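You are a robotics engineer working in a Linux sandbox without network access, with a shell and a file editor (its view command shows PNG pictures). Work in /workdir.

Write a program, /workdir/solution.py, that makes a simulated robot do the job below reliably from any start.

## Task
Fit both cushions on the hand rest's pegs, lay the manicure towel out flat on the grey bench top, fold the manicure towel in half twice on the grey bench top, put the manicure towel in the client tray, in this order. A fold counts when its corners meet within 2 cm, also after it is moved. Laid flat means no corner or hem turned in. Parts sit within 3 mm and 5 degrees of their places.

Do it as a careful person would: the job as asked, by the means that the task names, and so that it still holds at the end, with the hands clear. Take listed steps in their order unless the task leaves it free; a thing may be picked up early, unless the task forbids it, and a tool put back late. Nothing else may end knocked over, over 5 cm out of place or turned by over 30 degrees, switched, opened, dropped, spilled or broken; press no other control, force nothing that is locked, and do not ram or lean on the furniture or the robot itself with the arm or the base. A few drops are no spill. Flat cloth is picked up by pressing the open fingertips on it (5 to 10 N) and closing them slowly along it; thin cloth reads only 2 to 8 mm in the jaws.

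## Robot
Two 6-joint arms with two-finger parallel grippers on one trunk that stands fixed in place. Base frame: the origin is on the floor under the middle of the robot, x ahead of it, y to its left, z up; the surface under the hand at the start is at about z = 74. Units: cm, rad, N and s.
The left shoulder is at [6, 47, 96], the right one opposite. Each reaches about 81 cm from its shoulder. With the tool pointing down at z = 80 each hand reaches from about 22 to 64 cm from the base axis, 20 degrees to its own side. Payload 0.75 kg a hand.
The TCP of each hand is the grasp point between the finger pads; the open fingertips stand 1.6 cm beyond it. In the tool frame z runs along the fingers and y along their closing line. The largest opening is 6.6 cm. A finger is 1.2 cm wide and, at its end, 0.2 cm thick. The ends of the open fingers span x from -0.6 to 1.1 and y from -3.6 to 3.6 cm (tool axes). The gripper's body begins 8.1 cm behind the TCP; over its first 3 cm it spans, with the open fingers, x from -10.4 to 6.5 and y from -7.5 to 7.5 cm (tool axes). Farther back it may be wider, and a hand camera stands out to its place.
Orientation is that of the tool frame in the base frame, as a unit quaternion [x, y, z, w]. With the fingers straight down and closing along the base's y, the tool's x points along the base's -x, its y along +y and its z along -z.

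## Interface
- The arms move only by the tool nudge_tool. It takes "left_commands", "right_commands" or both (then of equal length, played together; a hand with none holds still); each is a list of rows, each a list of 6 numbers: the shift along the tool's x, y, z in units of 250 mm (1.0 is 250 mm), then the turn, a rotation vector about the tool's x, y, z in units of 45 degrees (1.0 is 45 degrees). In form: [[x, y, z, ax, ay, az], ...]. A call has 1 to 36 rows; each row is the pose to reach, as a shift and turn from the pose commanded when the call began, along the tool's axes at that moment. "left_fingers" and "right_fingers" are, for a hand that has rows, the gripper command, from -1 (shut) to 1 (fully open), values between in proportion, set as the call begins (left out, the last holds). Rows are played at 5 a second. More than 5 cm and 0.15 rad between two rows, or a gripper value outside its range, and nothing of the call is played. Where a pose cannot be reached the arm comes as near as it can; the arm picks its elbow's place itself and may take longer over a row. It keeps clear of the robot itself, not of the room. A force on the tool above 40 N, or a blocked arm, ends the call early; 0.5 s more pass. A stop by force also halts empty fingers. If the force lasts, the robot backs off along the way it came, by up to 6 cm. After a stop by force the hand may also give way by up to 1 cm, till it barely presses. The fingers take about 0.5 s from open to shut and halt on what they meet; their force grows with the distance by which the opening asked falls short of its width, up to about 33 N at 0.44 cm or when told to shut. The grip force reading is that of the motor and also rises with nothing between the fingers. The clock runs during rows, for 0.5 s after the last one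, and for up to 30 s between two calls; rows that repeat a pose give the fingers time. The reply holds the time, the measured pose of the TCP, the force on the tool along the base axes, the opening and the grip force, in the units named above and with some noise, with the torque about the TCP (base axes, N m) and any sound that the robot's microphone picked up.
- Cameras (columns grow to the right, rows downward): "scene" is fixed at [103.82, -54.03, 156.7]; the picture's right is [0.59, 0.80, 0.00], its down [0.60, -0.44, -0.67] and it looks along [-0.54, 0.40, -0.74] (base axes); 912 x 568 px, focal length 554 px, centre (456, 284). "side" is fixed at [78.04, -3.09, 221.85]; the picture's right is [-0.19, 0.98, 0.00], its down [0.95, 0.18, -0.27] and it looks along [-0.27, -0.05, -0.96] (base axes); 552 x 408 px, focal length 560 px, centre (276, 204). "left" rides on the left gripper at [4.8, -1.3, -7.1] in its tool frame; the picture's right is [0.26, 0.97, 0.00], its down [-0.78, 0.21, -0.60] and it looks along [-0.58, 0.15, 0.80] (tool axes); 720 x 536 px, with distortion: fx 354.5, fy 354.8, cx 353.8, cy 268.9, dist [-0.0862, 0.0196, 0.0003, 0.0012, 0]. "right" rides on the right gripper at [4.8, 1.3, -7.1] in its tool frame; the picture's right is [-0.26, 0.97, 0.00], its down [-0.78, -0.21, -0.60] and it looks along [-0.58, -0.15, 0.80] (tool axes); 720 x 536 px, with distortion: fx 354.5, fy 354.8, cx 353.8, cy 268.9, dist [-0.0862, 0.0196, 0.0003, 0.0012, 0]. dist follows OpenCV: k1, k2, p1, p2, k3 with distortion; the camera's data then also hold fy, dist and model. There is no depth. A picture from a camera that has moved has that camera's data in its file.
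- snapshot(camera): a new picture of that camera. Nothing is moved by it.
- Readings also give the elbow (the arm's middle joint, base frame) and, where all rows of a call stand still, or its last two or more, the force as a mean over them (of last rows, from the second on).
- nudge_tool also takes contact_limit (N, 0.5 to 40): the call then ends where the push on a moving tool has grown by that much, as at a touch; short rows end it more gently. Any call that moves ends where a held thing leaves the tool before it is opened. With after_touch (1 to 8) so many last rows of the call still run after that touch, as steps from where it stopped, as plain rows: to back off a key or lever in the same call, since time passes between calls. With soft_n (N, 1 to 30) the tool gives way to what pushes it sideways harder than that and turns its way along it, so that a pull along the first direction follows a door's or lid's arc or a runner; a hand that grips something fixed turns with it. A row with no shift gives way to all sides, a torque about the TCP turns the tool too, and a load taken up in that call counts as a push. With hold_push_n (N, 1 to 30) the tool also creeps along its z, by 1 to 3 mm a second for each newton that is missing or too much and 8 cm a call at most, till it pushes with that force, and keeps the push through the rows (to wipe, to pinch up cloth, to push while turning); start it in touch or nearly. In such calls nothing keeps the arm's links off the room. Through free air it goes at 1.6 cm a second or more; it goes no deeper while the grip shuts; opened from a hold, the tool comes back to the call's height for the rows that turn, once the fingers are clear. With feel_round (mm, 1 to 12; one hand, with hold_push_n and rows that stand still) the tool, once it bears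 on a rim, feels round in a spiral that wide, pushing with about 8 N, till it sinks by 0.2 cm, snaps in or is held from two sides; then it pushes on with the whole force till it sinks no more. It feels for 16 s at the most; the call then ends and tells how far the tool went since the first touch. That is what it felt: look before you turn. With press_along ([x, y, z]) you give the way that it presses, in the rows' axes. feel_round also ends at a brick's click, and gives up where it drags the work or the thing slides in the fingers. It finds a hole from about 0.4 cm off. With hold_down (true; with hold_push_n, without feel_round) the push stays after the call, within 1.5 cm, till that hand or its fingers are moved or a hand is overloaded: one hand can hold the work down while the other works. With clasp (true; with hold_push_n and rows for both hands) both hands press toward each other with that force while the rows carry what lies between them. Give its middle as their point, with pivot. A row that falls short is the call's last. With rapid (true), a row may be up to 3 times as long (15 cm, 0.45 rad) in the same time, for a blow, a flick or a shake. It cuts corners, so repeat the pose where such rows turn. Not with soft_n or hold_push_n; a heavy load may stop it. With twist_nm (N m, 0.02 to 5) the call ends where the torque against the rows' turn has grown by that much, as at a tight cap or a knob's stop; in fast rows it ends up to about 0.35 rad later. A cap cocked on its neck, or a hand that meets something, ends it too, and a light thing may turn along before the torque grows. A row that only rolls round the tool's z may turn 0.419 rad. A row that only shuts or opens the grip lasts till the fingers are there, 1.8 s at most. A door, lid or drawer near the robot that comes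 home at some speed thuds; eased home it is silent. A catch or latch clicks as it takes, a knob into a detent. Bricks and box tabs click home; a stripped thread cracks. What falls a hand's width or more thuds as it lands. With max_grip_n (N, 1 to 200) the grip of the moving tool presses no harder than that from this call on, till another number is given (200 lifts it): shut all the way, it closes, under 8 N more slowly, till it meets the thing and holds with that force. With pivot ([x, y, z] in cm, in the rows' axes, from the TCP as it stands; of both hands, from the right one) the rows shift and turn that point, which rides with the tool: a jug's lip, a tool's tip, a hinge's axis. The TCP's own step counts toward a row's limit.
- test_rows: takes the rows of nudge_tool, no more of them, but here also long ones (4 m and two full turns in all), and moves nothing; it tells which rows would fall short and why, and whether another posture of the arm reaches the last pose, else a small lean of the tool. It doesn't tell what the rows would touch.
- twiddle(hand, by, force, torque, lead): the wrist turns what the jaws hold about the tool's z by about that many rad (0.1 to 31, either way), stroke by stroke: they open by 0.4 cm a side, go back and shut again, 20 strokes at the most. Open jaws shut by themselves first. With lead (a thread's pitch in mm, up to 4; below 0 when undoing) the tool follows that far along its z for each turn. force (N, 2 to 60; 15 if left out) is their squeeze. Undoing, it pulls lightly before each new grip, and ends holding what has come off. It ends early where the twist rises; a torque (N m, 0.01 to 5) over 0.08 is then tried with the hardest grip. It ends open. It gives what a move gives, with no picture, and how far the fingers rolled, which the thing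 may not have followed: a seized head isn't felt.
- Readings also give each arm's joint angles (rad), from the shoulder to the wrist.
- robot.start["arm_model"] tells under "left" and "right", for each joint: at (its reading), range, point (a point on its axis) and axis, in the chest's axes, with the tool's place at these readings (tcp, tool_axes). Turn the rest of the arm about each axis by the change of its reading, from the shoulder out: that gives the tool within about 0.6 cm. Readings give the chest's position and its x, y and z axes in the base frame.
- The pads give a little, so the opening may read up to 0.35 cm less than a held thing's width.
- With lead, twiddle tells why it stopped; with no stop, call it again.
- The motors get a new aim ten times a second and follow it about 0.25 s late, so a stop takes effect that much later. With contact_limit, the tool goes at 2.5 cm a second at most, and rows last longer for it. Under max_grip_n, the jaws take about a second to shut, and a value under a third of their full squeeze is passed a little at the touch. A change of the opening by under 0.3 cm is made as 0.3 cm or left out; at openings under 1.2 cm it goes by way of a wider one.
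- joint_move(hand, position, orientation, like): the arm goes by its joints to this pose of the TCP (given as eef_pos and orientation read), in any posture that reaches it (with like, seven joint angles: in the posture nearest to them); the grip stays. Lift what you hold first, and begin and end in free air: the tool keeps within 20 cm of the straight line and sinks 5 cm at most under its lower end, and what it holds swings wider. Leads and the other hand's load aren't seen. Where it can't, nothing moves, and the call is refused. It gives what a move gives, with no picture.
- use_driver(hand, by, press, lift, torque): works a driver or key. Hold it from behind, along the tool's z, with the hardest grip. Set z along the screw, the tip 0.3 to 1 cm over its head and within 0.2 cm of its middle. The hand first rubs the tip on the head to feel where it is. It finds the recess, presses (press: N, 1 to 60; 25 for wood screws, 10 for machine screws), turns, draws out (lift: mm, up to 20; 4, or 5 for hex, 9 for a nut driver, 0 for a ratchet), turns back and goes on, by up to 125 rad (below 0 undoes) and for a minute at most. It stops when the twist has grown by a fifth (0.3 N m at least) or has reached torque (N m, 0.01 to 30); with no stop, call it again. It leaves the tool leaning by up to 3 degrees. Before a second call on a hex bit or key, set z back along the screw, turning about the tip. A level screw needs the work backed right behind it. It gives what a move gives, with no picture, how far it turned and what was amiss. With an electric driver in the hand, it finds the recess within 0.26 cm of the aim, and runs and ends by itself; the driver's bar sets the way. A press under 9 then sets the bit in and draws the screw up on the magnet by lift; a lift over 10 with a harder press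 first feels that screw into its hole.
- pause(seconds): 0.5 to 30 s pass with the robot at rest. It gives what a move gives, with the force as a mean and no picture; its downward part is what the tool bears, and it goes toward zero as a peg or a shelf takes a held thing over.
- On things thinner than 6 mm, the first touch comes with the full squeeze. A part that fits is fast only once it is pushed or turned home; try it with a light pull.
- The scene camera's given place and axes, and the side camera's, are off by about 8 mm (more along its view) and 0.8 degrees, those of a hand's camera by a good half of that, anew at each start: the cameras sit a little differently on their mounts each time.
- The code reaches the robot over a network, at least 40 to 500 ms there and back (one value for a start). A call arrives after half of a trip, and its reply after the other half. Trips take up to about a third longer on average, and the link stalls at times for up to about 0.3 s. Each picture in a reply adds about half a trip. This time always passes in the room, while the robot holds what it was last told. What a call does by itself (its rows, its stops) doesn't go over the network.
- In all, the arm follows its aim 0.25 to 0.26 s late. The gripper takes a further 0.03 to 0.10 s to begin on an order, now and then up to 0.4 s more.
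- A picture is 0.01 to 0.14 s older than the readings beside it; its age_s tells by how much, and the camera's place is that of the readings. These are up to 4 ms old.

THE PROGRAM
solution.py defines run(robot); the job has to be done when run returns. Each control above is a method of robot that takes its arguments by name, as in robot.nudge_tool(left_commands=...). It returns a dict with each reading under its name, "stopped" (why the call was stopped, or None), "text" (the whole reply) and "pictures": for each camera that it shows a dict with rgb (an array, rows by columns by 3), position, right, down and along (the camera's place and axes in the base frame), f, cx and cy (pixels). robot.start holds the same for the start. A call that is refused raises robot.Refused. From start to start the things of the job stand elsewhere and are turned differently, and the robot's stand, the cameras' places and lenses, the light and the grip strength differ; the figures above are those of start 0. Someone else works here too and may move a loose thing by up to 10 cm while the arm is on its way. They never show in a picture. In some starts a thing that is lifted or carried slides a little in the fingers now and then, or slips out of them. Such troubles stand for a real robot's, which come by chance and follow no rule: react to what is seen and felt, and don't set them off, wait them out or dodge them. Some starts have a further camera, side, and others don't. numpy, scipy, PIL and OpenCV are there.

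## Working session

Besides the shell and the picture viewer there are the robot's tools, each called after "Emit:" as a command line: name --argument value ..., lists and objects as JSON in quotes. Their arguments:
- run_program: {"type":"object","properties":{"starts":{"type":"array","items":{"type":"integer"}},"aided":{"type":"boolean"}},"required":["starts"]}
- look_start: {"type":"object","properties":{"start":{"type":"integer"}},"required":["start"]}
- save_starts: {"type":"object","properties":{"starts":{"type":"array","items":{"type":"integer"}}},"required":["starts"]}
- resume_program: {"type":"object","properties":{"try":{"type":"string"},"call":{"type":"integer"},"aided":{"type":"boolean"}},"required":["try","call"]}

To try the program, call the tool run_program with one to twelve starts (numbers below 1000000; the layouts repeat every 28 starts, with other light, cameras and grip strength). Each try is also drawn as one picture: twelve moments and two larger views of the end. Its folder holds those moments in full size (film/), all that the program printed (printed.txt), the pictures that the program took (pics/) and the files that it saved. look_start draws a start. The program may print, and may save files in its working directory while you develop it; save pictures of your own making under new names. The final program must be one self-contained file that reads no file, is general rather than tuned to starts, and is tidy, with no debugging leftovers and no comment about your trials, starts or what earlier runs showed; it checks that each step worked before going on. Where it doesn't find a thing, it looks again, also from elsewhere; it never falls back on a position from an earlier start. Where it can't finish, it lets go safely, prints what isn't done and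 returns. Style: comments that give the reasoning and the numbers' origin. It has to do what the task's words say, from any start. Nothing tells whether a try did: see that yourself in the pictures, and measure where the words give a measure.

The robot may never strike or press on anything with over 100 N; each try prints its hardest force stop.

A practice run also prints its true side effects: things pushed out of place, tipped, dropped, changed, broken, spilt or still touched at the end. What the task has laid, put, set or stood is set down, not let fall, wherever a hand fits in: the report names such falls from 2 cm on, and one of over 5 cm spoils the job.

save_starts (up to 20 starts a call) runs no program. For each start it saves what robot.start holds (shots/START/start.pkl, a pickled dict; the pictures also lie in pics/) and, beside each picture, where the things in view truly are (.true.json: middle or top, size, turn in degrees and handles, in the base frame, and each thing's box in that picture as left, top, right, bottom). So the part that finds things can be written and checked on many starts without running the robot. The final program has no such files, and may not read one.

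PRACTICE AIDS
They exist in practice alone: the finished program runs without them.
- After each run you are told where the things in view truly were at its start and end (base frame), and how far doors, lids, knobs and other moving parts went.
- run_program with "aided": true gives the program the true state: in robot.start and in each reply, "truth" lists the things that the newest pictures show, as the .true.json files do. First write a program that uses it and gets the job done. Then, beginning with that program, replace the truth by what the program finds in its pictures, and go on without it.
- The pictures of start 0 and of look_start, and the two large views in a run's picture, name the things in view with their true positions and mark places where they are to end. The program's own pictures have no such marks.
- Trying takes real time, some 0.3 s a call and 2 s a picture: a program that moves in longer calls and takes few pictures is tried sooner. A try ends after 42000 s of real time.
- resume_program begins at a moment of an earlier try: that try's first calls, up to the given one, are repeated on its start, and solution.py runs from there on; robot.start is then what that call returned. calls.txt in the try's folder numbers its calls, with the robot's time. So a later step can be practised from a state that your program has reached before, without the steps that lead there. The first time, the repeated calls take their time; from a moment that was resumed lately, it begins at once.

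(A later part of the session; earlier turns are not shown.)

```bash
cd /workdir; R=$(ls runs | tail -1); cut -c1-220 runs/$R/log.txt; ./crop.sh $R 4 1
```

```text
ease [0.31 0.25]
  press right [0.05 0.14 0.56] [0.09 0.16 0.51] [0.07 0.17 0.57] [ 0.   -0.24  0.59] [ 0.1  -0.06  0.46] first 0.7 level 0.3 roll 0.2 2 [ 5.7  6.1 13.6]
  press left [-0.01 -0.2   0.63] [ 0.01 -0.24  0.62] [-0.03 -0.23  0.69] [-0.09  0.14  0.67] [0.   0.01 0.6 ] first 0.9 level 0.2 roll 0.4 3 [-5.  10.6 10.6]
pressed n 340 corners [[44.4, 14.7, 74.4], [44.4, -24.0, 74.1], [45.1, -24.2, 74.8], [44.9, 14.6, 74.6]] open 0.5 top 75.5 jaws [5.98, 5.94] tips [33.2  -4.69 74.6 ] [43.4  -4.77 74.46]
  shut [0.33, 1.8] [0.33, 1.1] [-0.06  0.43]
pinched n 343 corners [[43.6, 12.5, 74.4], [43.4, -22.0, 74.1], [43.9, -22.2, 74.9], [44.0, 12.4, 74.6]] open 0.45 top 76.7 jaws [0.33, 1.1] tips [33.32 -4.6  74.58] [43.4  -4.81 74.46]
hang n 347 corners [[36.4, -4.3, 76.1], [36.1, -5.1, 76.0], [45.4, -7.0, 80.0], [45.6, -6.1, 81.9]] open 0.1 top 99.8 jaws [0.31, 1.08] tips [33.09 -4.71 98.06] [43.83 -4.67 98.31]
L 19.558138892461685 [11.02 10.3   0.86  2.11 10.17 11.23] span 10.099999999999994 9.603081655046612 10.742078986997726
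start n 351 corners [[35.4, 11.3, 74.1], [33.4, 11.1, 74.1], [44.1, 11.1, 74.8], [45.4, 12.1, 76.9]] open 0.1 top 95.0 jaws [0.31, 1.06] tips [32.92 11.83 93.72] [43.68 11.9  93.57]
span 10.762716100910065
laid n 354 corners [[32.7, 6.8, 74.6], [30.8, 5.7, 74.1], [42.5, 4.3, 74.1], [45.4, 3.2, 74.1]] open 0.31 top 76.9 jaws [0.31, 1.08] tips [ 32.98 -13.92  74.93] [ 43.62 -13.99  74.8 ]
[13.21 11.78  2.25  3.1  10.13 14.81] [32.33 24.37] span 10.635701891417968
fold 2 n 359 corners [[33.2, 7.5, 74.6], [31.2, 6.5, 74.1], [42.8, 4.6, 74.1], [45.7, 3.5, 74.1]] open 0.32 top 77.2 jaws [6.6, 6.6] tips [29.83 35.94 98.31] [ 30.08 -36.04  98.29]
DIST [13.13 11.75  2.29  3.1  10.04 14.81]
```

View /workdir/v/a.png

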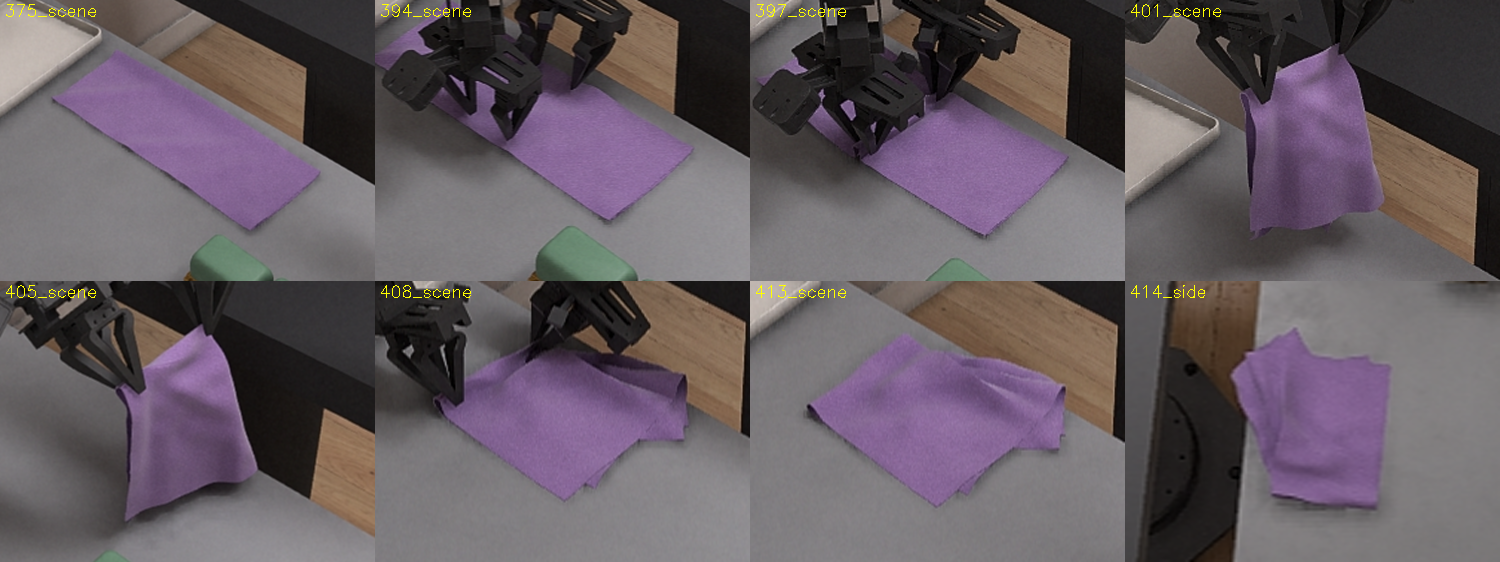

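```bash
cd /workdir; ls; wc -l src/* dev/*; cat b.sh r.sh m.sh crop.sh
```

```text
__pycache__
b.sh
crop.sh
dev
last.sh
m.sh
mont.py
pics
r.sh
runs
shots
show_truth.py
solution.py
src
start0
v
    32 src/10_head.py
   148 src/20_geometry.py
    79 src/30_arm.py
   176 src/40_vision.py
   235 src/50_rig.py
   157 src/60_survey.py
   256 src/70_cushions.py
   118 src/75_room.py
    73 src/80_towel.py
     1 dev/_blob.py
    16 dev/a1.py
    15 dev/a2.py
    24 dev/a3.py
    18 dev/a4.py
    15 dev/a5.py
     8 dev/a6.py
    25 dev/a7.py
    10 dev/a8.py
     9 dev/b1.py
    20 dev/b2.py
    15 dev/b3.py
    32 dev/col.py
    22 dev/e1.py
    23 dev/e2.py
    25 dev/e3.py
    17 dev/e4.py
  2444 dev/err1.pkl
    38 dev/err1.py
    38 dev/err2.py
    13 dev/fing.py
    37 dev/fing2.py
    25 dev/fitrest0.py
    62 dev/h.py
    23 dev/kin.py
    36 dev/ld.py
    64 dev/lib0.py
    15 dev/mont.py
    34 dev/ov.py
    17 dev/sq.py
     6 dev/t1.py
    23 dev/t10.py
     4 dev/t11.py
    11 dev/t12.py
    39 dev/t2.py
    20 dev/t3.py
     8 dev/t4.py
    12 dev/t5.py
    25 dev/t6.py
     2 dev/t7.py
    32 dev/t7a.py
     9 dev/t8.py
    13 dev/t9.py
    11 dev/t_spot.py
    25 dev/vis0.py
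    60 dev/vis1.py
    62 dev/x.py
    71 dev/y.py
  4848 total
#!/bin/bash
cd /workdir; cat src/[1-9]*.py "$@" > solution.py; python3 -m py_compile solution.py
#!/bin/bash
# r.sh RUN CHECKPOINT devfile : build a resume program
cd /workdir; echo "BLOB='$(base64 -w0 runs/$1/cp_$2.pkl)'" > dev/_blob.py; ./b.sh dev/h.py dev/_blob.py "${@:3}"
python3 -c "
import pickle; print('call',pickle.load(open('runs/$1/cp_$2.pkl','rb'))['n'])"
#!/bin/bash
# m.sh RUN cols width [first] [last] : montage of a run's pictures
cd /workdir; F=$(ls runs/$1/pics/*.png | grep -v '/000_' | sort -V | sed -n "${4:-1},${5:-40}p"); python3 mont.py v/a.png $2 $3 $F
#!/bin/bash
# crop.sh RUN cols first last : scene pictures cropped round the towel, others scaled
cd /workdir; python3 - "$@" <<'P'
import sys,glob,os,cv2,numpy as np
run,cols=sys.argv[1],int(sys.argv[2]); a=int(sys.argv[3]) if len(sys.argv)>3 else 1; b=int(sys.argv[4]) if len(sys.argv)>4 else 99
fs=sorted((f for f in glob.glob(f'runs/{run}/pics/*.png') if '/000_' not in f),key=lambda f:int(os.path.basename(f).split('_')[0]))[a-1:b]
W=1500//cols; H=W*3//4; out=[]
for f in fs:
    im=cv2.imread(f)
    if 'scene' in f or 'side' in f:
        l=np.log(cv2.GaussianBlur(im,(0,0),2).astype(float)+6); m=((l[...,0]-l[...,1])>.13)&((l[...,2]+l[...,0]-2*l[...,1])>.35)
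        n,lab,st,_=cv2.connectedComponentsWithStats(m.astype(np.uint8))
        if n>1:
            x,y,w,h,_=st[1+st[1:,4].argmax()]; w2=int(max(w,h*4/3)*1.3+30); cx,cy=x+w/2,y+h/2
            im=cv2.getRectSubPix(im,(w2,w2*3//4),(float(cx),float(cy)))
    im=cv2.resize(im,(W,H),interpolation=cv2.INTER_CUBIC); cv2.putText(im,os.path.basename(f)[:-4],(4,16),0,.55,(0,255,255),1); out.append(im)
out+=[np.zeros_like(out[0])]*(-len(out)%cols)
cv2.imwrite('v/a.png',np.vstack([np.hstack(out[i:i+cols]) for i in range(0,len(out),cols)]))
P
```

```bash
cd /workdir; cat src/10_head.py src/20_geometry.py src/30_arm.py src/40_vision.py
```

```text
"""Fit two cushions on a hand rest, spread a towel, fold it twice and put it in the tray.

Units are cm, rad and N unless a name says degrees; all places are in the base frame.
"""
from collections import namedtuple
from itertools import chain

import cv2
import numpy as np
from scipy.ndimage import gaussian_filter1d, map_coordinates
from scipy.spatial.transform import Rotation

HANDS = ("left", "right")
BENCH_Z = 74.0          # given height of the work surface
MAX_OPENING = 6.6       # given
TIP = np.array([0.35, 0.0, 1.6])    # the middle between the fingertips, in the tool frame

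# Sizes of the things, measured in close pictures of them.
REST_HALF = (9.0, 3.2)  # half length and half width over the legs
PLATE_TOP = 5.0         # the plate's height over the bench
PEG_HEIGHT = 1.2
SEAT_OFFSET = 4.5       # from the rest's middle to the middle of each pair of pegs
CUSHION = (8.6, 5.2, 3.6)
TOWEL_LONG, TOWEL_SHORT = 36.0, 26.0
TRAY_HALF = (11.0, 14.0)
TRAY_RIM, TRAY_FLOOR = 2.2, 0.4


class Failed(Exception):
    """A step did not work; the text says what was seen."""


# ---------------------------------------------------------------- geometry

UP = np.array([0.0, 0.0, 1.0])


class Pose(namedtuple("Pose", "p R")):
    """A place and a rotation matrix."""

    def __matmul__(self, other):
        return Pose(self.p + self.R @ other.p, self.R @ other.R)

    def inverse(self):
        return Pose(-self.R.T @ self.p, self.R.T)

    def apply(self, points):
        return np.asarray(points, float) @ self.R.T + self.p

    def shifted(self, by):
        return Pose(self.p + by, self.R)

    def towards(self, other, share):
        turn = rotvec(self.R.T @ other.R)
        return Pose(self.p + share * (other.p - self.p), self.R @ rotation(share * turn))


def rotation(vector):
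    return cv2.Rodrigues(np.asarray(vector, float))[0]


def rotvec(matrix):
    return Rotation.from_matrix(matrix).as_rotvec()


def about_y(angle):
    c, s = np.cos(angle), np.sin(angle)
    return np.array([[c, 0, s], [0, 1, 0], [-s, 0, c]])


def about_z(angle):
    c, s = np.cos(angle), np.sin(angle)
    return np.array([[c, -s, 0], [s, c, 0], [0, 0, 1]])


def small_pose(six):
    """The pose given by a shift and a rotation vector."""
    return Pose(np.asarray(six[:3], float), rotation(six[3:]))


def flat_pose(place, z=BENCH_Z):
    """The pose of a thing that stands at (x, y, yaw)."""
    return Pose(np.array([place[0], place[1], z]), about_z(place[2]))


def tool_axes(heading, lean=0.0):
    """Fingers down, then leaning by `lean` toward `heading`, the way the hand camera looks.

    The closing line stays level, so both fingertips meet a level surface together.
    """
    return about_z(heading) @ about_y(np.pi - lean)


def tip_pose(point, axes):
    """The TCP pose that puts the middle between the fingertips at a point."""
    return Pose(np.asarray(point, float) - axes @ TIP, axes)


def at_height(xy, height):
    return np.array([xy[0], xy[1], BENCH_Z + height])


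def norm(vector):
    return np.linalg.norm(vector, axis=-1)


def unit(vector):
    return vector / np.maximum(norm(vector), 1e-9)[..., None]


def direction(angle):
    return np.array([np.cos(angle), np.sin(angle)])


def angle_of(vector):
    return np.arctan2(vector[1], vector[0])


def wrap(angle, period=2 * np.pi):
    return (angle + period / 2) % period - period / 2


def grid(*axes):
    return np.stack(np.meshgrid(*axes, indexing="ij"), -1).reshape(-1, len(axes)).astype(float)


def box_distance(points, half):
    """Signed distance of points from a box round the origin."""
    beyond = np.abs(points) - half
    return norm(np.maximum(beyond, 0)) + np.minimum(beyond.max(-1), 0)


def hull_distance(corners, points):
    """Signed distance of 2-D points from the convex hull of some corners."""
    hull = corners[cv2.convexHull(corners.astype(np.float32), returnPoints=False)[:, 0]]
    edges = np.roll(hull, -1, 0) - hull
    normals = unit(np.c_[edges[:, 1], -edges[:, 0]])
    return (points @ normals.T - (hull * normals).sum(1)).max(1)


def robust_fit(groups, values, priors, scales, rounds=6):
    """Gauss-Newton fit with Cauchy weights; changes the blocks named in `priors`.

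    groups: (names, function) pairs, the function giving residuals for `values`.
    priors: name -> (mean, spread).  scales: the residual sizes still trusted, coarse to fine.
    """
    span, size = {}, 0
    for name in priors:
        span[name] = slice(size, size + len(values[name]))
        size += len(values[name])
    mean = np.concatenate([np.broadcast_to(priors[n][0], len(values[n])) for n in priors])
    spread = np.concatenate([np.broadcast_to(priors[n][1], len(values[n])) for n in priors])
    for scale in scales:
        for _ in range(rounds):
            now = np.concatenate([values[n] for n in priors])
            normal, slope = np.diag(spread ** -2.0), (now - mean) / spread ** 2
            for names, function in groups:
                misfit = function(values, scale)
                columns, jacobian = [], []
                for name in (n for n in names if n in span):
                    for k in range(len(values[name])):
                        nudged = values[name].copy()
                        nudged[k] += 1e-5
                        change = (function({**values, name: nudged}, scale) - misfit) / 1e-5
                        jacobian.append(np.where(np.abs(change) < 1e4, change, 0))
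                        columns.append(span[name].start + k)
                if not columns or not len(misfit):
                    continue
                # Points of one outline share their errors: it counts as 20 points at most.
                weight = min(1, 20 / len(misfit)) / (scale ** 2 + misfit ** 2)
                jacobian = np.array(jacobian)
                normal[np.ix_(columns, columns)] += (jacobian * weight) @ jacobian.T
                slope[columns] += (jacobian * weight) @ misfit
            step = -np.linalg.solve(normal, slope)
            for name in priors:
                values[name] = values[name] + step[span[name]]
            if step @ normal @ step < 0.01:
                break


# ---------------------------------------------------------------- the arms

# How far each joint (waist to wrist roll) stays behind its command, a little under the dead
# band that the joint readings show, so that making up for it does not overshoot.
FRICTION = np.array([0.0025, 0.016, 0.004, 0.002, 0.003, 0.002])
ROW_SHIFT, ROW_TURN = 3.2, 0.10     # the limits of 5 cm and 0.15 rad, less room for FRICTION
MAX_ROWS = 36


class Arm:
    """Closed-form kinematics of one arm, and the state of its command."""

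    def __init__(self, name, start):
        self.name = name
        model = start["arm_model"][name]
        points = np.array(model["point"])
        self.shoulder = points[1] + start["chest position"]
        upper = points[3] - points[1]
        self.upper, self.fore = norm(upper), norm(points[5] - points[3])
        self.hand = norm(model["tcp"] - points[5])
        self.bend = np.arctan2(norm(upper[:2]), upper[2]) - model["at"][1]
        self.limits = np.delete(np.array(model["range"]), 2, axis=0)
        self.update(start)
        self.mount = self.read.inverse() @ camera_pose(start["pictures"][name])
        self.aim = self.joints(self.read)   # the joint readings last asked for
        self.lag = np.zeros(6)              # what the command adds to them against friction
        self.pressing = False               # True while something keeps the tool from its aim

    def update(self, reply):
        self.read = Pose(np.array(reply[self.name + "_eef_pos"]),
                         Rotation.from_quat(reply[self.name + "_orientation"]).as_matrix())
        self.opening = reply[self.name + "_opening"]
        self.force = np.array(reply[self.name + "_wrist_force"])

    def links(self, q):
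        """Elbow, wrist and tool pose at joint angles q."""
        plane = about_z(q[0])
        elbow = self.shoulder + self.upper * plane @ about_y(q[1] + self.bend)[:, 2]
        forearm = plane @ about_y(q[1] + q[2])
        wrist = elbow + self.fore * forearm[:, 2]
        axes = forearm @ about_z(q[3]) @ about_y(q[4]) @ about_z(q[5])
        return elbow, wrist, Pose(wrist + self.hand * axes[:, 2], axes)

    def pose_at(self, q):
        return self.links(q)[2]

    def joints(self, pose):
        """Joint angles for a pose, elbow up; the arm is stretched toward one out of reach."""
        to_wrist = pose.p - self.hand * pose.R[:, 2] - self.shoulder
        span = min(norm(to_wrist), self.upper + self.fore - 1e-6)
        slope = np.arctan2(norm(to_wrist[:2]), to_wrist[2])
        spread = (self.upper ** 2 - self.fore ** 2) / span
        upper = slope - np.arccos(np.clip((span + spread) / (2 * self.upper), -1, 1))
        fore = slope + np.arccos(np.clip((span - spread) / (2 * self.fore), -1, 1))
        waist, shoulder = angle_of(to_wrist), upper - self.bend
        wrist = (about_z(waist) @ about_y(fore)).T @ pose.R
        return np.array([waist, shoulder, fore - shoulder, angle_of(wrist[:2, 2]),
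                         np.arccos(np.clip(wrist[2, 2], -1, 1)),
                         np.arctan2(wrist[2, 1], -wrist[2, 0])])

    def joint_errors(self, q, errors):
        """True minus read joint angles: six offsets, and sag of shoulder and elbow."""
        reach = np.sin(q[1] + self.bend) * self.upper + np.sin(q[1] + q[2]) * self.fore
        return errors[:6] + np.array([0, errors[6], errors[7], 0, 0, 0]) * (reach - 50) / 50

    def true_pose(self, read, errors):
        q = self.joints(read)
        return self.pose_at(q + self.joint_errors(q, errors))

    def ease(self, pose):
        """How comfortably the arm holds a pose: below 0 it cannot, from 1 on with room to spare."""
        q = self.joints(pose)
        stretch = self.upper + self.fore - norm(pose.p - self.hand * pose.R[:, 2] - self.shoulder)
        room = np.minimum(q - self.limits[:, 0], self.limits[:, 1] - q).min()
        # Near a straight wrist (q[4] = 0) the forearm would have to spin, so that is kept off.
        return min((stretch - 1.0) / 3.0, (room - 0.15) / 0.2, (q[4] - 0.2) / 0.3,
                   (1.9 - abs(q[3])) / 0.6)


# ---------------------------------------------------------------- pictures

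# A colour's excess over grey as a weighted sum of red, green and blue.  It is linear, so
# its half-way point across a blurred edge is the edge itself.
TINTS = {"cushion": (-0.6, 1.0, -0.4), "brass": (0.5, 0.5, -1.0), "towel": (0.4, -1.0, 0.6)}
DARK = 58       # fingers and deep shadows stay under this brightness; the bench is over 100
WORK_AREA = grid(np.arange(36, 70), np.arange(-60, 40), [BENCH_Z])  # mostly bare bench


def camera_pose(picture):
    axes = np.array([picture["right"], picture["down"], picture["along"]]).T
    return Pose(np.array(picture["position"], float), Rotation.from_matrix(axes).as_matrix())


class View:
    """One picture with its lens, its pose and its colours balanced on the grey bench."""

    def __init__(self, camera, picture, grey=None):
        self.camera = camera
        self.given = self.pose = camera_pose(picture)
        self.focal = np.array([picture["f"], picture.get("fy", picture["f"])])
        self.centre = np.array([picture["cx"], picture["cy"]])
        self.dist = np.array(picture.get("dist", np.zeros(5)), float)
        rgb = np.asarray(picture["rgb"], np.float32)
        self.size = np.array(rgb.shape[1::-1])
        self.grey = self.bench_colour(rgb) if grey is None else grey
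        self.rgb = rgb / self.grey
        smooth = cv2.GaussianBlur(self.rgb, (0, 0), 1.0)
        self.brightness = smooth.mean(-1)
        # Log ratios to green do not change with shade; the 6 calms the noise in the dark.
        logs = np.log(smooth + 6)
        self.red, self.blue = logs[..., 0] - logs[..., 1], logs[..., 2] - logs[..., 1]

    def bench_colour(self, rgb):
        pixels, seen = self.pixels(WORK_AREA)
        u, v = pixels[seen].round().astype(int).T
        colours = cv2.GaussianBlur(rgb, (0, 0), 1.5)[v, u]
        colours = colours[colours.mean(1) > DARK]
        if len(colours) < 100:
            return np.ones(3, np.float32)
        return np.median(colours / colours.mean(1, keepdims=True), 0)

    def distort(self, ideal):
        k1, k2, p1, p2, k3 = self.dist
        x, y = ideal[..., 0], ideal[..., 1]
        r2 = np.minimum(x * x + y * y, 4)
        gain = 1 + r2 * (k1 + r2 * (k2 + r2 * k3))
        return np.stack([x * gain + 2 * p1 * x * y + p2 * (r2 + 2 * x * x),
                         y * gain + p1 * (r2 + 2 * y * y) + 2 * p2 * x * y], -1)

    def ideal(self, pixels):
        """Pixels as x/z and y/z of their rays, free of distortion."""
        seen = (np.asarray(pixels, float) - self.centre) / self.focal
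        ideal = seen.copy()
        for _ in range(8):
            ideal += seen - self.distort(ideal)
        return ideal

    def pixels(self, points):
        """Where points show, and whether that is inside the picture."""
        local = self.pose.inverse().apply(points)
        pixels = self.distort(local[..., :2] / np.maximum(local[..., 2:], 1e-3))
        pixels = pixels * self.focal + self.centre
        return pixels, (local[..., 2] > 0) & ((pixels >= 1) & (pixels < self.size - 2)).all(-1)

    def rays(self, pixels):
        ideal = self.ideal(pixels)
        return np.concatenate([ideal, np.ones_like(ideal[..., :1])], -1) @ self.pose.R.T

    def on_plane(self, pixels, height):
        """x and y of what pixels show, if it lies at a height over the bench."""
        rays = self.rays(pixels)
        drop = (BENCH_Z + height - self.pose.p[2]) / np.minimum(rays[..., 2:], -1e-3)
        return (self.pose.p + rays * drop)[..., :2]

    def mask(self, kind):
        """Pixels of one material; the bounds lie about half way from grey to its colour.

        As (red, blue) the towel is near (0.2, 0.33), a cushion (-0.29, -0.18), brass
        (0.25, -0.72) and the wooden floor (0.16, -0.26).
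        """
        if kind == "towel":
            found = (self.red + self.blue > 0.22) & (self.blue > 0.1)
        elif kind == "cushion":
            found = (self.red < -0.08) & (self.blue < -0.03) & (self.red + self.blue < -0.16)
            found &= self.red < 0.6 * self.blue
        else:
            found = self.blue + 0.6 * self.red < -0.27
        return cv2.morphologyEx(found.astype(np.uint8), cv2.MORPH_OPEN, np.ones((3, 3), np.uint8))

    def contours(self, kind):
        found = cv2.findContours(self.mask(kind), cv2.RETR_EXTERNAL, cv2.CHAIN_APPROX_NONE)[0]
        return [c[:, 0].astype(float) for c in found if len(c) >= 30]

    def outline(self, kind, contour):
        """A contour moved onto the colour edge, and which of its points are true edges.

        Points next to a finger, a deep shadow or the picture's border are not.
        """
        tint = cv2.GaussianBlur(self.rgb @ np.float32(TINTS[kind]), (0, 0), 0.7)
        points, outward = snap_to_edge(contour, tint)
        true = sample(self.brightness, points + 5 * outward) > DARK
        return points, true & ((contour > 4) & (contour < self.size - 5)).all(1)

    def edge_points(self, kind, contours, hiding=None):
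        """Up to about 200 true edge points of some contours, in ideal coordinates.

        Points next to a material that may be hiding this one are left out.
        """
        outlines = [self.outline(kind, contour) for contour in contours]
        points = np.concatenate([np.zeros((0, 2))] + [p[true] for p, true in outlines])
        if hiding:
            points = points[sample(cv2.dilate(self.mask(hiding), np.ones((17, 17))), points) == 0]
        return self.ideal(points[::1 + len(points) // 200])


def sample(image, pixels):
    return map_coordinates(image, [pixels[..., 1], pixels[..., 0]], order=1, mode="nearest")


def snap_to_edge(contour, image):
    """Contour points moved to where the image falls off outward, and that outward direction."""
    points = gaussian_filter1d(contour, 1.5, axis=0, mode="wrap")
    along = unit(np.roll(points, -2, 0) - np.roll(points, 2, 0))
    outward = np.c_[-along[:, 1], along[:, 0]]
    steps = np.arange(-5, 5.1, 0.5)
    middles = (steps[1:] + steps[:-1]) / 2
    profile = sample(image, points[:, None] + steps[:, None] * outward[:, None])
    fall = np.maximum(-np.diff(profile), 0) * np.exp(-(middles / 4) ** 2)
    fall = np.maximum(fall - 0.4 * fall.max(1, keepdims=True), 0)
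    offset = (fall * middles).sum(1) / (fall.sum(1) + 1e-9)
    return points + offset[:, None] * outward, outward


def fingertip_shape():
    """The last 3.6 cm of both open fingers in the tool frame, as fitted to their outline."""
    return [np.r_[grid([-0.14, 0.86], side * (MAX_OPENING / 2 + np.array([0, 0.18])), [1.6]),
                  grid([-1.37, 1.58], side * (MAX_OPENING / 2 + np.array([0.33, 1.72])), [-2.0])]
            for side in (-1, 1)]


def rest_shape():
    """Plate and legs as boxes; the legs stand 3 mm lower than the plate, on 1 mm of felt."""
    length, width = REST_HALF
    legs = [grid([end * (length - 0.55), end * length], [-width, width], [0.1, PLATE_TOP - 0.3])
            for end in (-1, 1)]
    return [grid([-length, length], [-2.66, 2.66], [PLATE_TOP - 0.45, PLATE_TOP])] + legs


def cushion_shape():
    """A box with rounded corners and a domed top, as fitted to its outline."""
    half, height, corner, top, foot = np.array([4.27, 2.56]), 3.86, 0.92, 1.44, 0.26
    quarter = np.linspace(0, np.pi / 2, 5)
    rings = [(top * (1 - np.cos(a)), height - top * (1 - np.sin(a))) for a in quarter]
    rings += [(0, foot), (foot, 0)]
    points = [np.r_[sign * (half - corner + (corner - inset) * direction(a)), z]
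              for inset, z in rings for a in quarter for sign in grid([-1, 1], [-1, 1])]
    return [np.array(points)]


FINGERTIP_SHAPE, REST_SHAPE, CUSHION_SHAPE = fingertip_shape(), rest_shape(), cushion_shape()


def outline_misfit(shape, in_camera, points, scale):
    """Distances, in hand-camera pixels, of edge points from the outline of convex parts."""
    distances = []
    for part in shape:
        local = in_camera.apply(part)
        distances.append(hull_distance(local[:, :2] / np.maximum(local[:, 2:], 0.5), points))
    distances = 355 * np.array(distances)
    if scale > 2:
        return distances.min(0)
    # Close to the fit any part's edge will do: a leg's face can mirror the bench and vanish.
    return distances[np.abs(distances).argmin(0), np.arange(len(points))]
```

```bash
cd /workdir; cat src/50_rig.py
```

```text
# ---------------------------------------------------------------- moving and looking

# Spreads of what the readings get wrong.  The tool lies 2 to 6 degrees off, mostly through
# the wrist's joints; the cameras' figures are the given ones.
JOINT_PRIOR = (np.radians([0, 0, 0, 0, 0, 0, 0.7, 0]),
               np.radians([1.2, 0.8, 1.0, 2.5, 2.0, 1.7, 0.6, 0.6]))
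HAND_CAMERA_PRIOR = (0, np.array([0.25, 0.25, 0.45, 0.005, 0.005, 0.005]))
FIXED_CAMERA_PRIOR = (0, np.array([0.5, 0.5, 0.9, 0.009, 0.009, 0.009]))
PLACE_PRIOR = np.array([5.0, 5.0, 0.5])
SCALES = (25, 9, 4, 2, 1)   # pixels of misfit still trusted, from coarse to fine


class Rig:
    """The robot in true poses: readings and cameras corrected by what the pictures show."""

    def __init__(self, robot):
        self.robot = robot
        self.arms = {hand: Arm(hand, robot.start) for hand in HANDS}
        self.fixed_cameras = [c for c in robot.start["pictures"] if c not in HANDS]
        self.priors, self.sightings, self.greys = {}, [], {}
        for hand in HANDS:
            self.priors[hand + " joints"] = JOINT_PRIOR
            self.priors[hand] = HAND_CAMERA_PRIOR
        self.priors.update({camera: FIXED_CAMERA_PRIOR for camera in self.fixed_cameras})
        self.values = {name: mean + 0 * spread for name, (mean, spread) in self.priors.items()}
        self.first_views = [self.view(*item) for item in robot.start["pictures"].items()]

    # -- cameras

    def camera_at(self, view):
        """The names of the values that a view's true pose depends on, and that function."""
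        name, given = view.camera, view.given
        if name not in HANDS:
            return [name], lambda values: given @ small_pose(values[name])
        arm = self.arms[name]
        q = arm.joints(given @ arm.mount.inverse())

        def pose(values):
            tool = arm.pose_at(q + arm.joint_errors(q, values[name + " joints"]))
            return tool @ arm.mount @ small_pose(values[name])
        return [name, name + " joints"], pose

    def place_view(self, view):
        view.pose = self.camera_at(view)[1](self.values)
        return view

    def view(self, camera, picture):
        view = View(camera, picture, self.greys.get(camera))
        self.greys[camera] = view.grey
        return self.place_view(view)

    def look(self, camera):
        return self.view(camera, self.robot.snapshot(camera=camera)["pictures"][camera])

    def add_thing(self, name, place):
        self.values[name] = np.array(place, float)
        self.priors[name] = (self.values[name].copy(), PLACE_PRIOR)

    def sighting(self, view, name, shape, points):
        """The fit's term for edge points of a thing that stands on the bench."""
        names, camera = self.camera_at(view)
        whole, outermost = [np.concatenate(shape)], points[hull_distance(points, points) > -0.005]

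        def misfit(values, scale):
            in_camera = camera(values).inverse() @ flat_pose(values[name])
            if scale > 8:   # far from the fit, a part's inner edge would mislead it
                return outline_misfit(whole, in_camera, outermost, scale)
            return outline_misfit(shape, in_camera, points, scale)
        return names + [name], misfit

    def refit(self, scales=SCALES):
        robust_fit(self.sightings, self.values, self.priors, scales)

    # -- poses

    def pose(self, hand):
        arm = self.arms[hand]
        return arm.true_pose(arm.read, self.values[hand + " joints"])

    def tips(self, hand):
        return self.pose(hand).apply(TIP)

    def aim(self, hand):
        """Where a hand's next move begins: where it is, or where it presses toward."""
        arm = self.arms[hand]
        read = arm.pose_at(arm.aim) if arm.pressing else arm.read
        return arm.true_pose(read, self.values[hand + " joints"])

    def gaze(self, hand, target, heading, lean, distance):
        """The tool pose whose camera sees a point in the gap between the open fingers."""
        axes, mount = tool_axes(heading, lean), self.arms[hand].mount
        return Pose(target - axes @ (mount.p + distance * mount.R[:, 2]), axes)

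    # -- moves

    def play(self, paths, grips=None, pressing=False, **options):
        """Follow equally long lists of true poses; False if a force stopped it."""
        length = len(next(iter(paths.values())))
        for first in range(0, length, MAX_ROWS):
            call = {hand + "_commands": self.rows(hand, path[first:first + MAX_ROWS])
                    for hand, path in paths.items()}
            reply = self.send(call, grips if first == 0 else None, options)
            if reply["stopped"]:
                return False
            for hand in paths:
                self.arms[hand].pressing = pressing
        return True

    def rows(self, hand, path):
        """Rows for true poses, each joint led by its friction in the way that it turns."""
        arm, errors = self.arms[hand], self.values[hand + " joints"]
        if not arm.pressing:
            arm.aim = arm.joints(arm.read)
        to_rows = arm.pose_at(arm.aim + arm.lag).inverse()
        rows = []
        for pose in path:
            q = arm.joints(pose)
            q = q - arm.joint_errors(q, errors)
            arm.lag = np.clip(arm.lag + 8 * (q - arm.aim), -FRICTION, FRICTION)
            arm.aim = q
            step = to_rows @ arm.pose_at(q + arm.lag)
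            rows.append(np.r_[step.p / 25, rotvec(step.R) / (np.pi / 4)].tolist())
        return rows

    def send(self, call, grips, options):
        for hand, opening in (grips or {}).items():
            call[hand + "_fingers"] = float(np.clip(2 * opening / MAX_OPENING - 1, -1, 1))
        try:
            reply = self.robot.nudge_tool(**call, **options)
        except self.robot.Refused as refusal:
            raise Failed(f"a move was refused: {refusal}") from refusal
        for arm in self.arms.values():
            arm.update(reply)
            if reply["stopped"] and arm.name + "_commands" in call:
                # A stop sets the command to where the tool is.
                arm.pressing, arm.lag = False, np.zeros(6)
        return reply

    def hold(self, hands, rows, grips=None, **options):
        """Keep the command as it is for some rows, to let fingers or cloth come to rest."""
        return self.send({hand + "_commands": [[0.0] * 6] * rows for hand in hands}, grips, options)

    def grip(self, hand, opening, **options):
        self.hold([hand], 2, {hand: opening}, **options)

    def paths(self, routes, speed):
        """Rows along each hand's list of poses, in step, starting and ending gently."""
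        routes = {hand: [self.aim(hand)] + list(route) for hand, route in routes.items()}
        legs = np.max([[max(norm(b.p - a.p) / min(speed, ROW_SHIFT),
                            norm(rotvec(a.R.T @ b.R)) / ROW_TURN, 1e-3)
                        for a, b in zip(route, route[1:])] for route in routes.values()], axis=0)
        ends = np.r_[0, np.cumsum(legs)]
        count = int(np.ceil(ends[-1])) + 2 * (ends[-1] > 2)
        pace = np.minimum(np.minimum(np.arange(1, count + 1), np.arange(count, 0, -1)) / 3, 1)
        marks = np.interp(ends[-1] * np.cumsum(pace) / pace.sum(), ends, np.arange(len(ends)))
        index = np.minimum(marks.astype(int), len(legs) - 1)
        return {hand: [route[i].towards(route[i + 1], mark - i) for i, mark in zip(index, marks)]
                for hand, route in routes.items()}

    def follow(self, routes, speed=ROW_SHIFT, **options):
        """Straight lines through lists of poses, at `speed` cm a row."""
        if not self.play(self.paths(routes, speed), **options):
            raise Failed("a move was stopped by a force")

    def move(self, hand, *poses, **options):
        self.follow({hand: poses}, **options)

    def travel(self, goals, **options):
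        """Through free air, turning the way that the joints' ranges allow."""
        routes = {}
        for hand, goal in goals.items():
            arm, start = self.arms[hand], self.aim(hand)
            q0, q1 = arm.joints(start), arm.joints(goal)
            routes[hand] = []
            for share in np.linspace(0, 1, 7)[1:]:
                by_joints = arm.pose_at(q0 + share * (q1 - q0))
                straight = Pose(start.p + share * (goal.p - start.p), by_joints.R)
                routes[hand].append(straight if arm.ease(straight) > 0 else by_joints)
        self.follow(routes, **options)

    def settle(self, hand, pose, within=0.1):
        """Go to a pose in free air and take out what friction leaves of the way.

        The height may be three times as far off: the shoulder has the most friction.
        """
        for _ in range(6):
            if norm((self.pose(hand).p - pose.p) / [1, 1, 3]) < within:
                return
            self.move(hand, pose, speed=1.5)

    def rise(self, hands, height, **options):
        """Straight up until the fingertips are at least this high over the bench."""
        lifts = {hand: BENCH_Z + height - self.aim(hand).apply(TIP)[2] for hand in hands}
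        routes = {hand: [self.aim(hand).shifted(lift * UP)]
                  for hand, lift in lifts.items() if lift > 0.3}
        if routes:
            self.follow(routes, **options)

    def park(self, hands=HANDS):
        """Out of the way on the hand's own side, open, above everything on the bench."""
        self.rise(hands, 14)
        self.travel({hand: tip_pose([30, 36 * side(hand), BENCH_Z + 24], tool_axes(0))
                     for hand in hands}, grips={hand: MAX_OPENING for hand in hands})


def side(hand):
    return 1 if hand == "left" else -1


def other(hand):
    return "right" if hand == "left" else "left"


def bearing(rig, hand, point):
    """The heading from a hand's shoulder to a point."""
    return angle_of(np.asarray(point)[:2] - rig.arms[hand].shoulder[:2])


def hand_points(opening):
    """Points on the fingers and on the underside of the gripper's body (given), tool frame."""
    points = [grid(np.linspace(-10.4, 6.5, 8), np.linspace(-7.5, 7.5, 7), [-8.1])]
    for z in np.linspace(1.6, -6.5, 7):
        back = 1.6 - z      # the taper of the fingertips, carried on
        outer = opening / 2 + 0.18 + 0.43 * back
        points.append(grid([-0.14 - 0.34 * back, 0.86 + 0.2 * back], [-outer, outer], [z]))
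    return np.concatenate(points)


def clearance(pose, opening, obstacles):
    """The least distance from a hand to boxes, each given by its place, half sizes and height."""
    points = pose.apply(hand_points(opening))
    return min([10.0] + [box_distance(flat_pose(place).inverse().apply(points), [*half, height]).min()
                         for place, half, height in obstacles])
```

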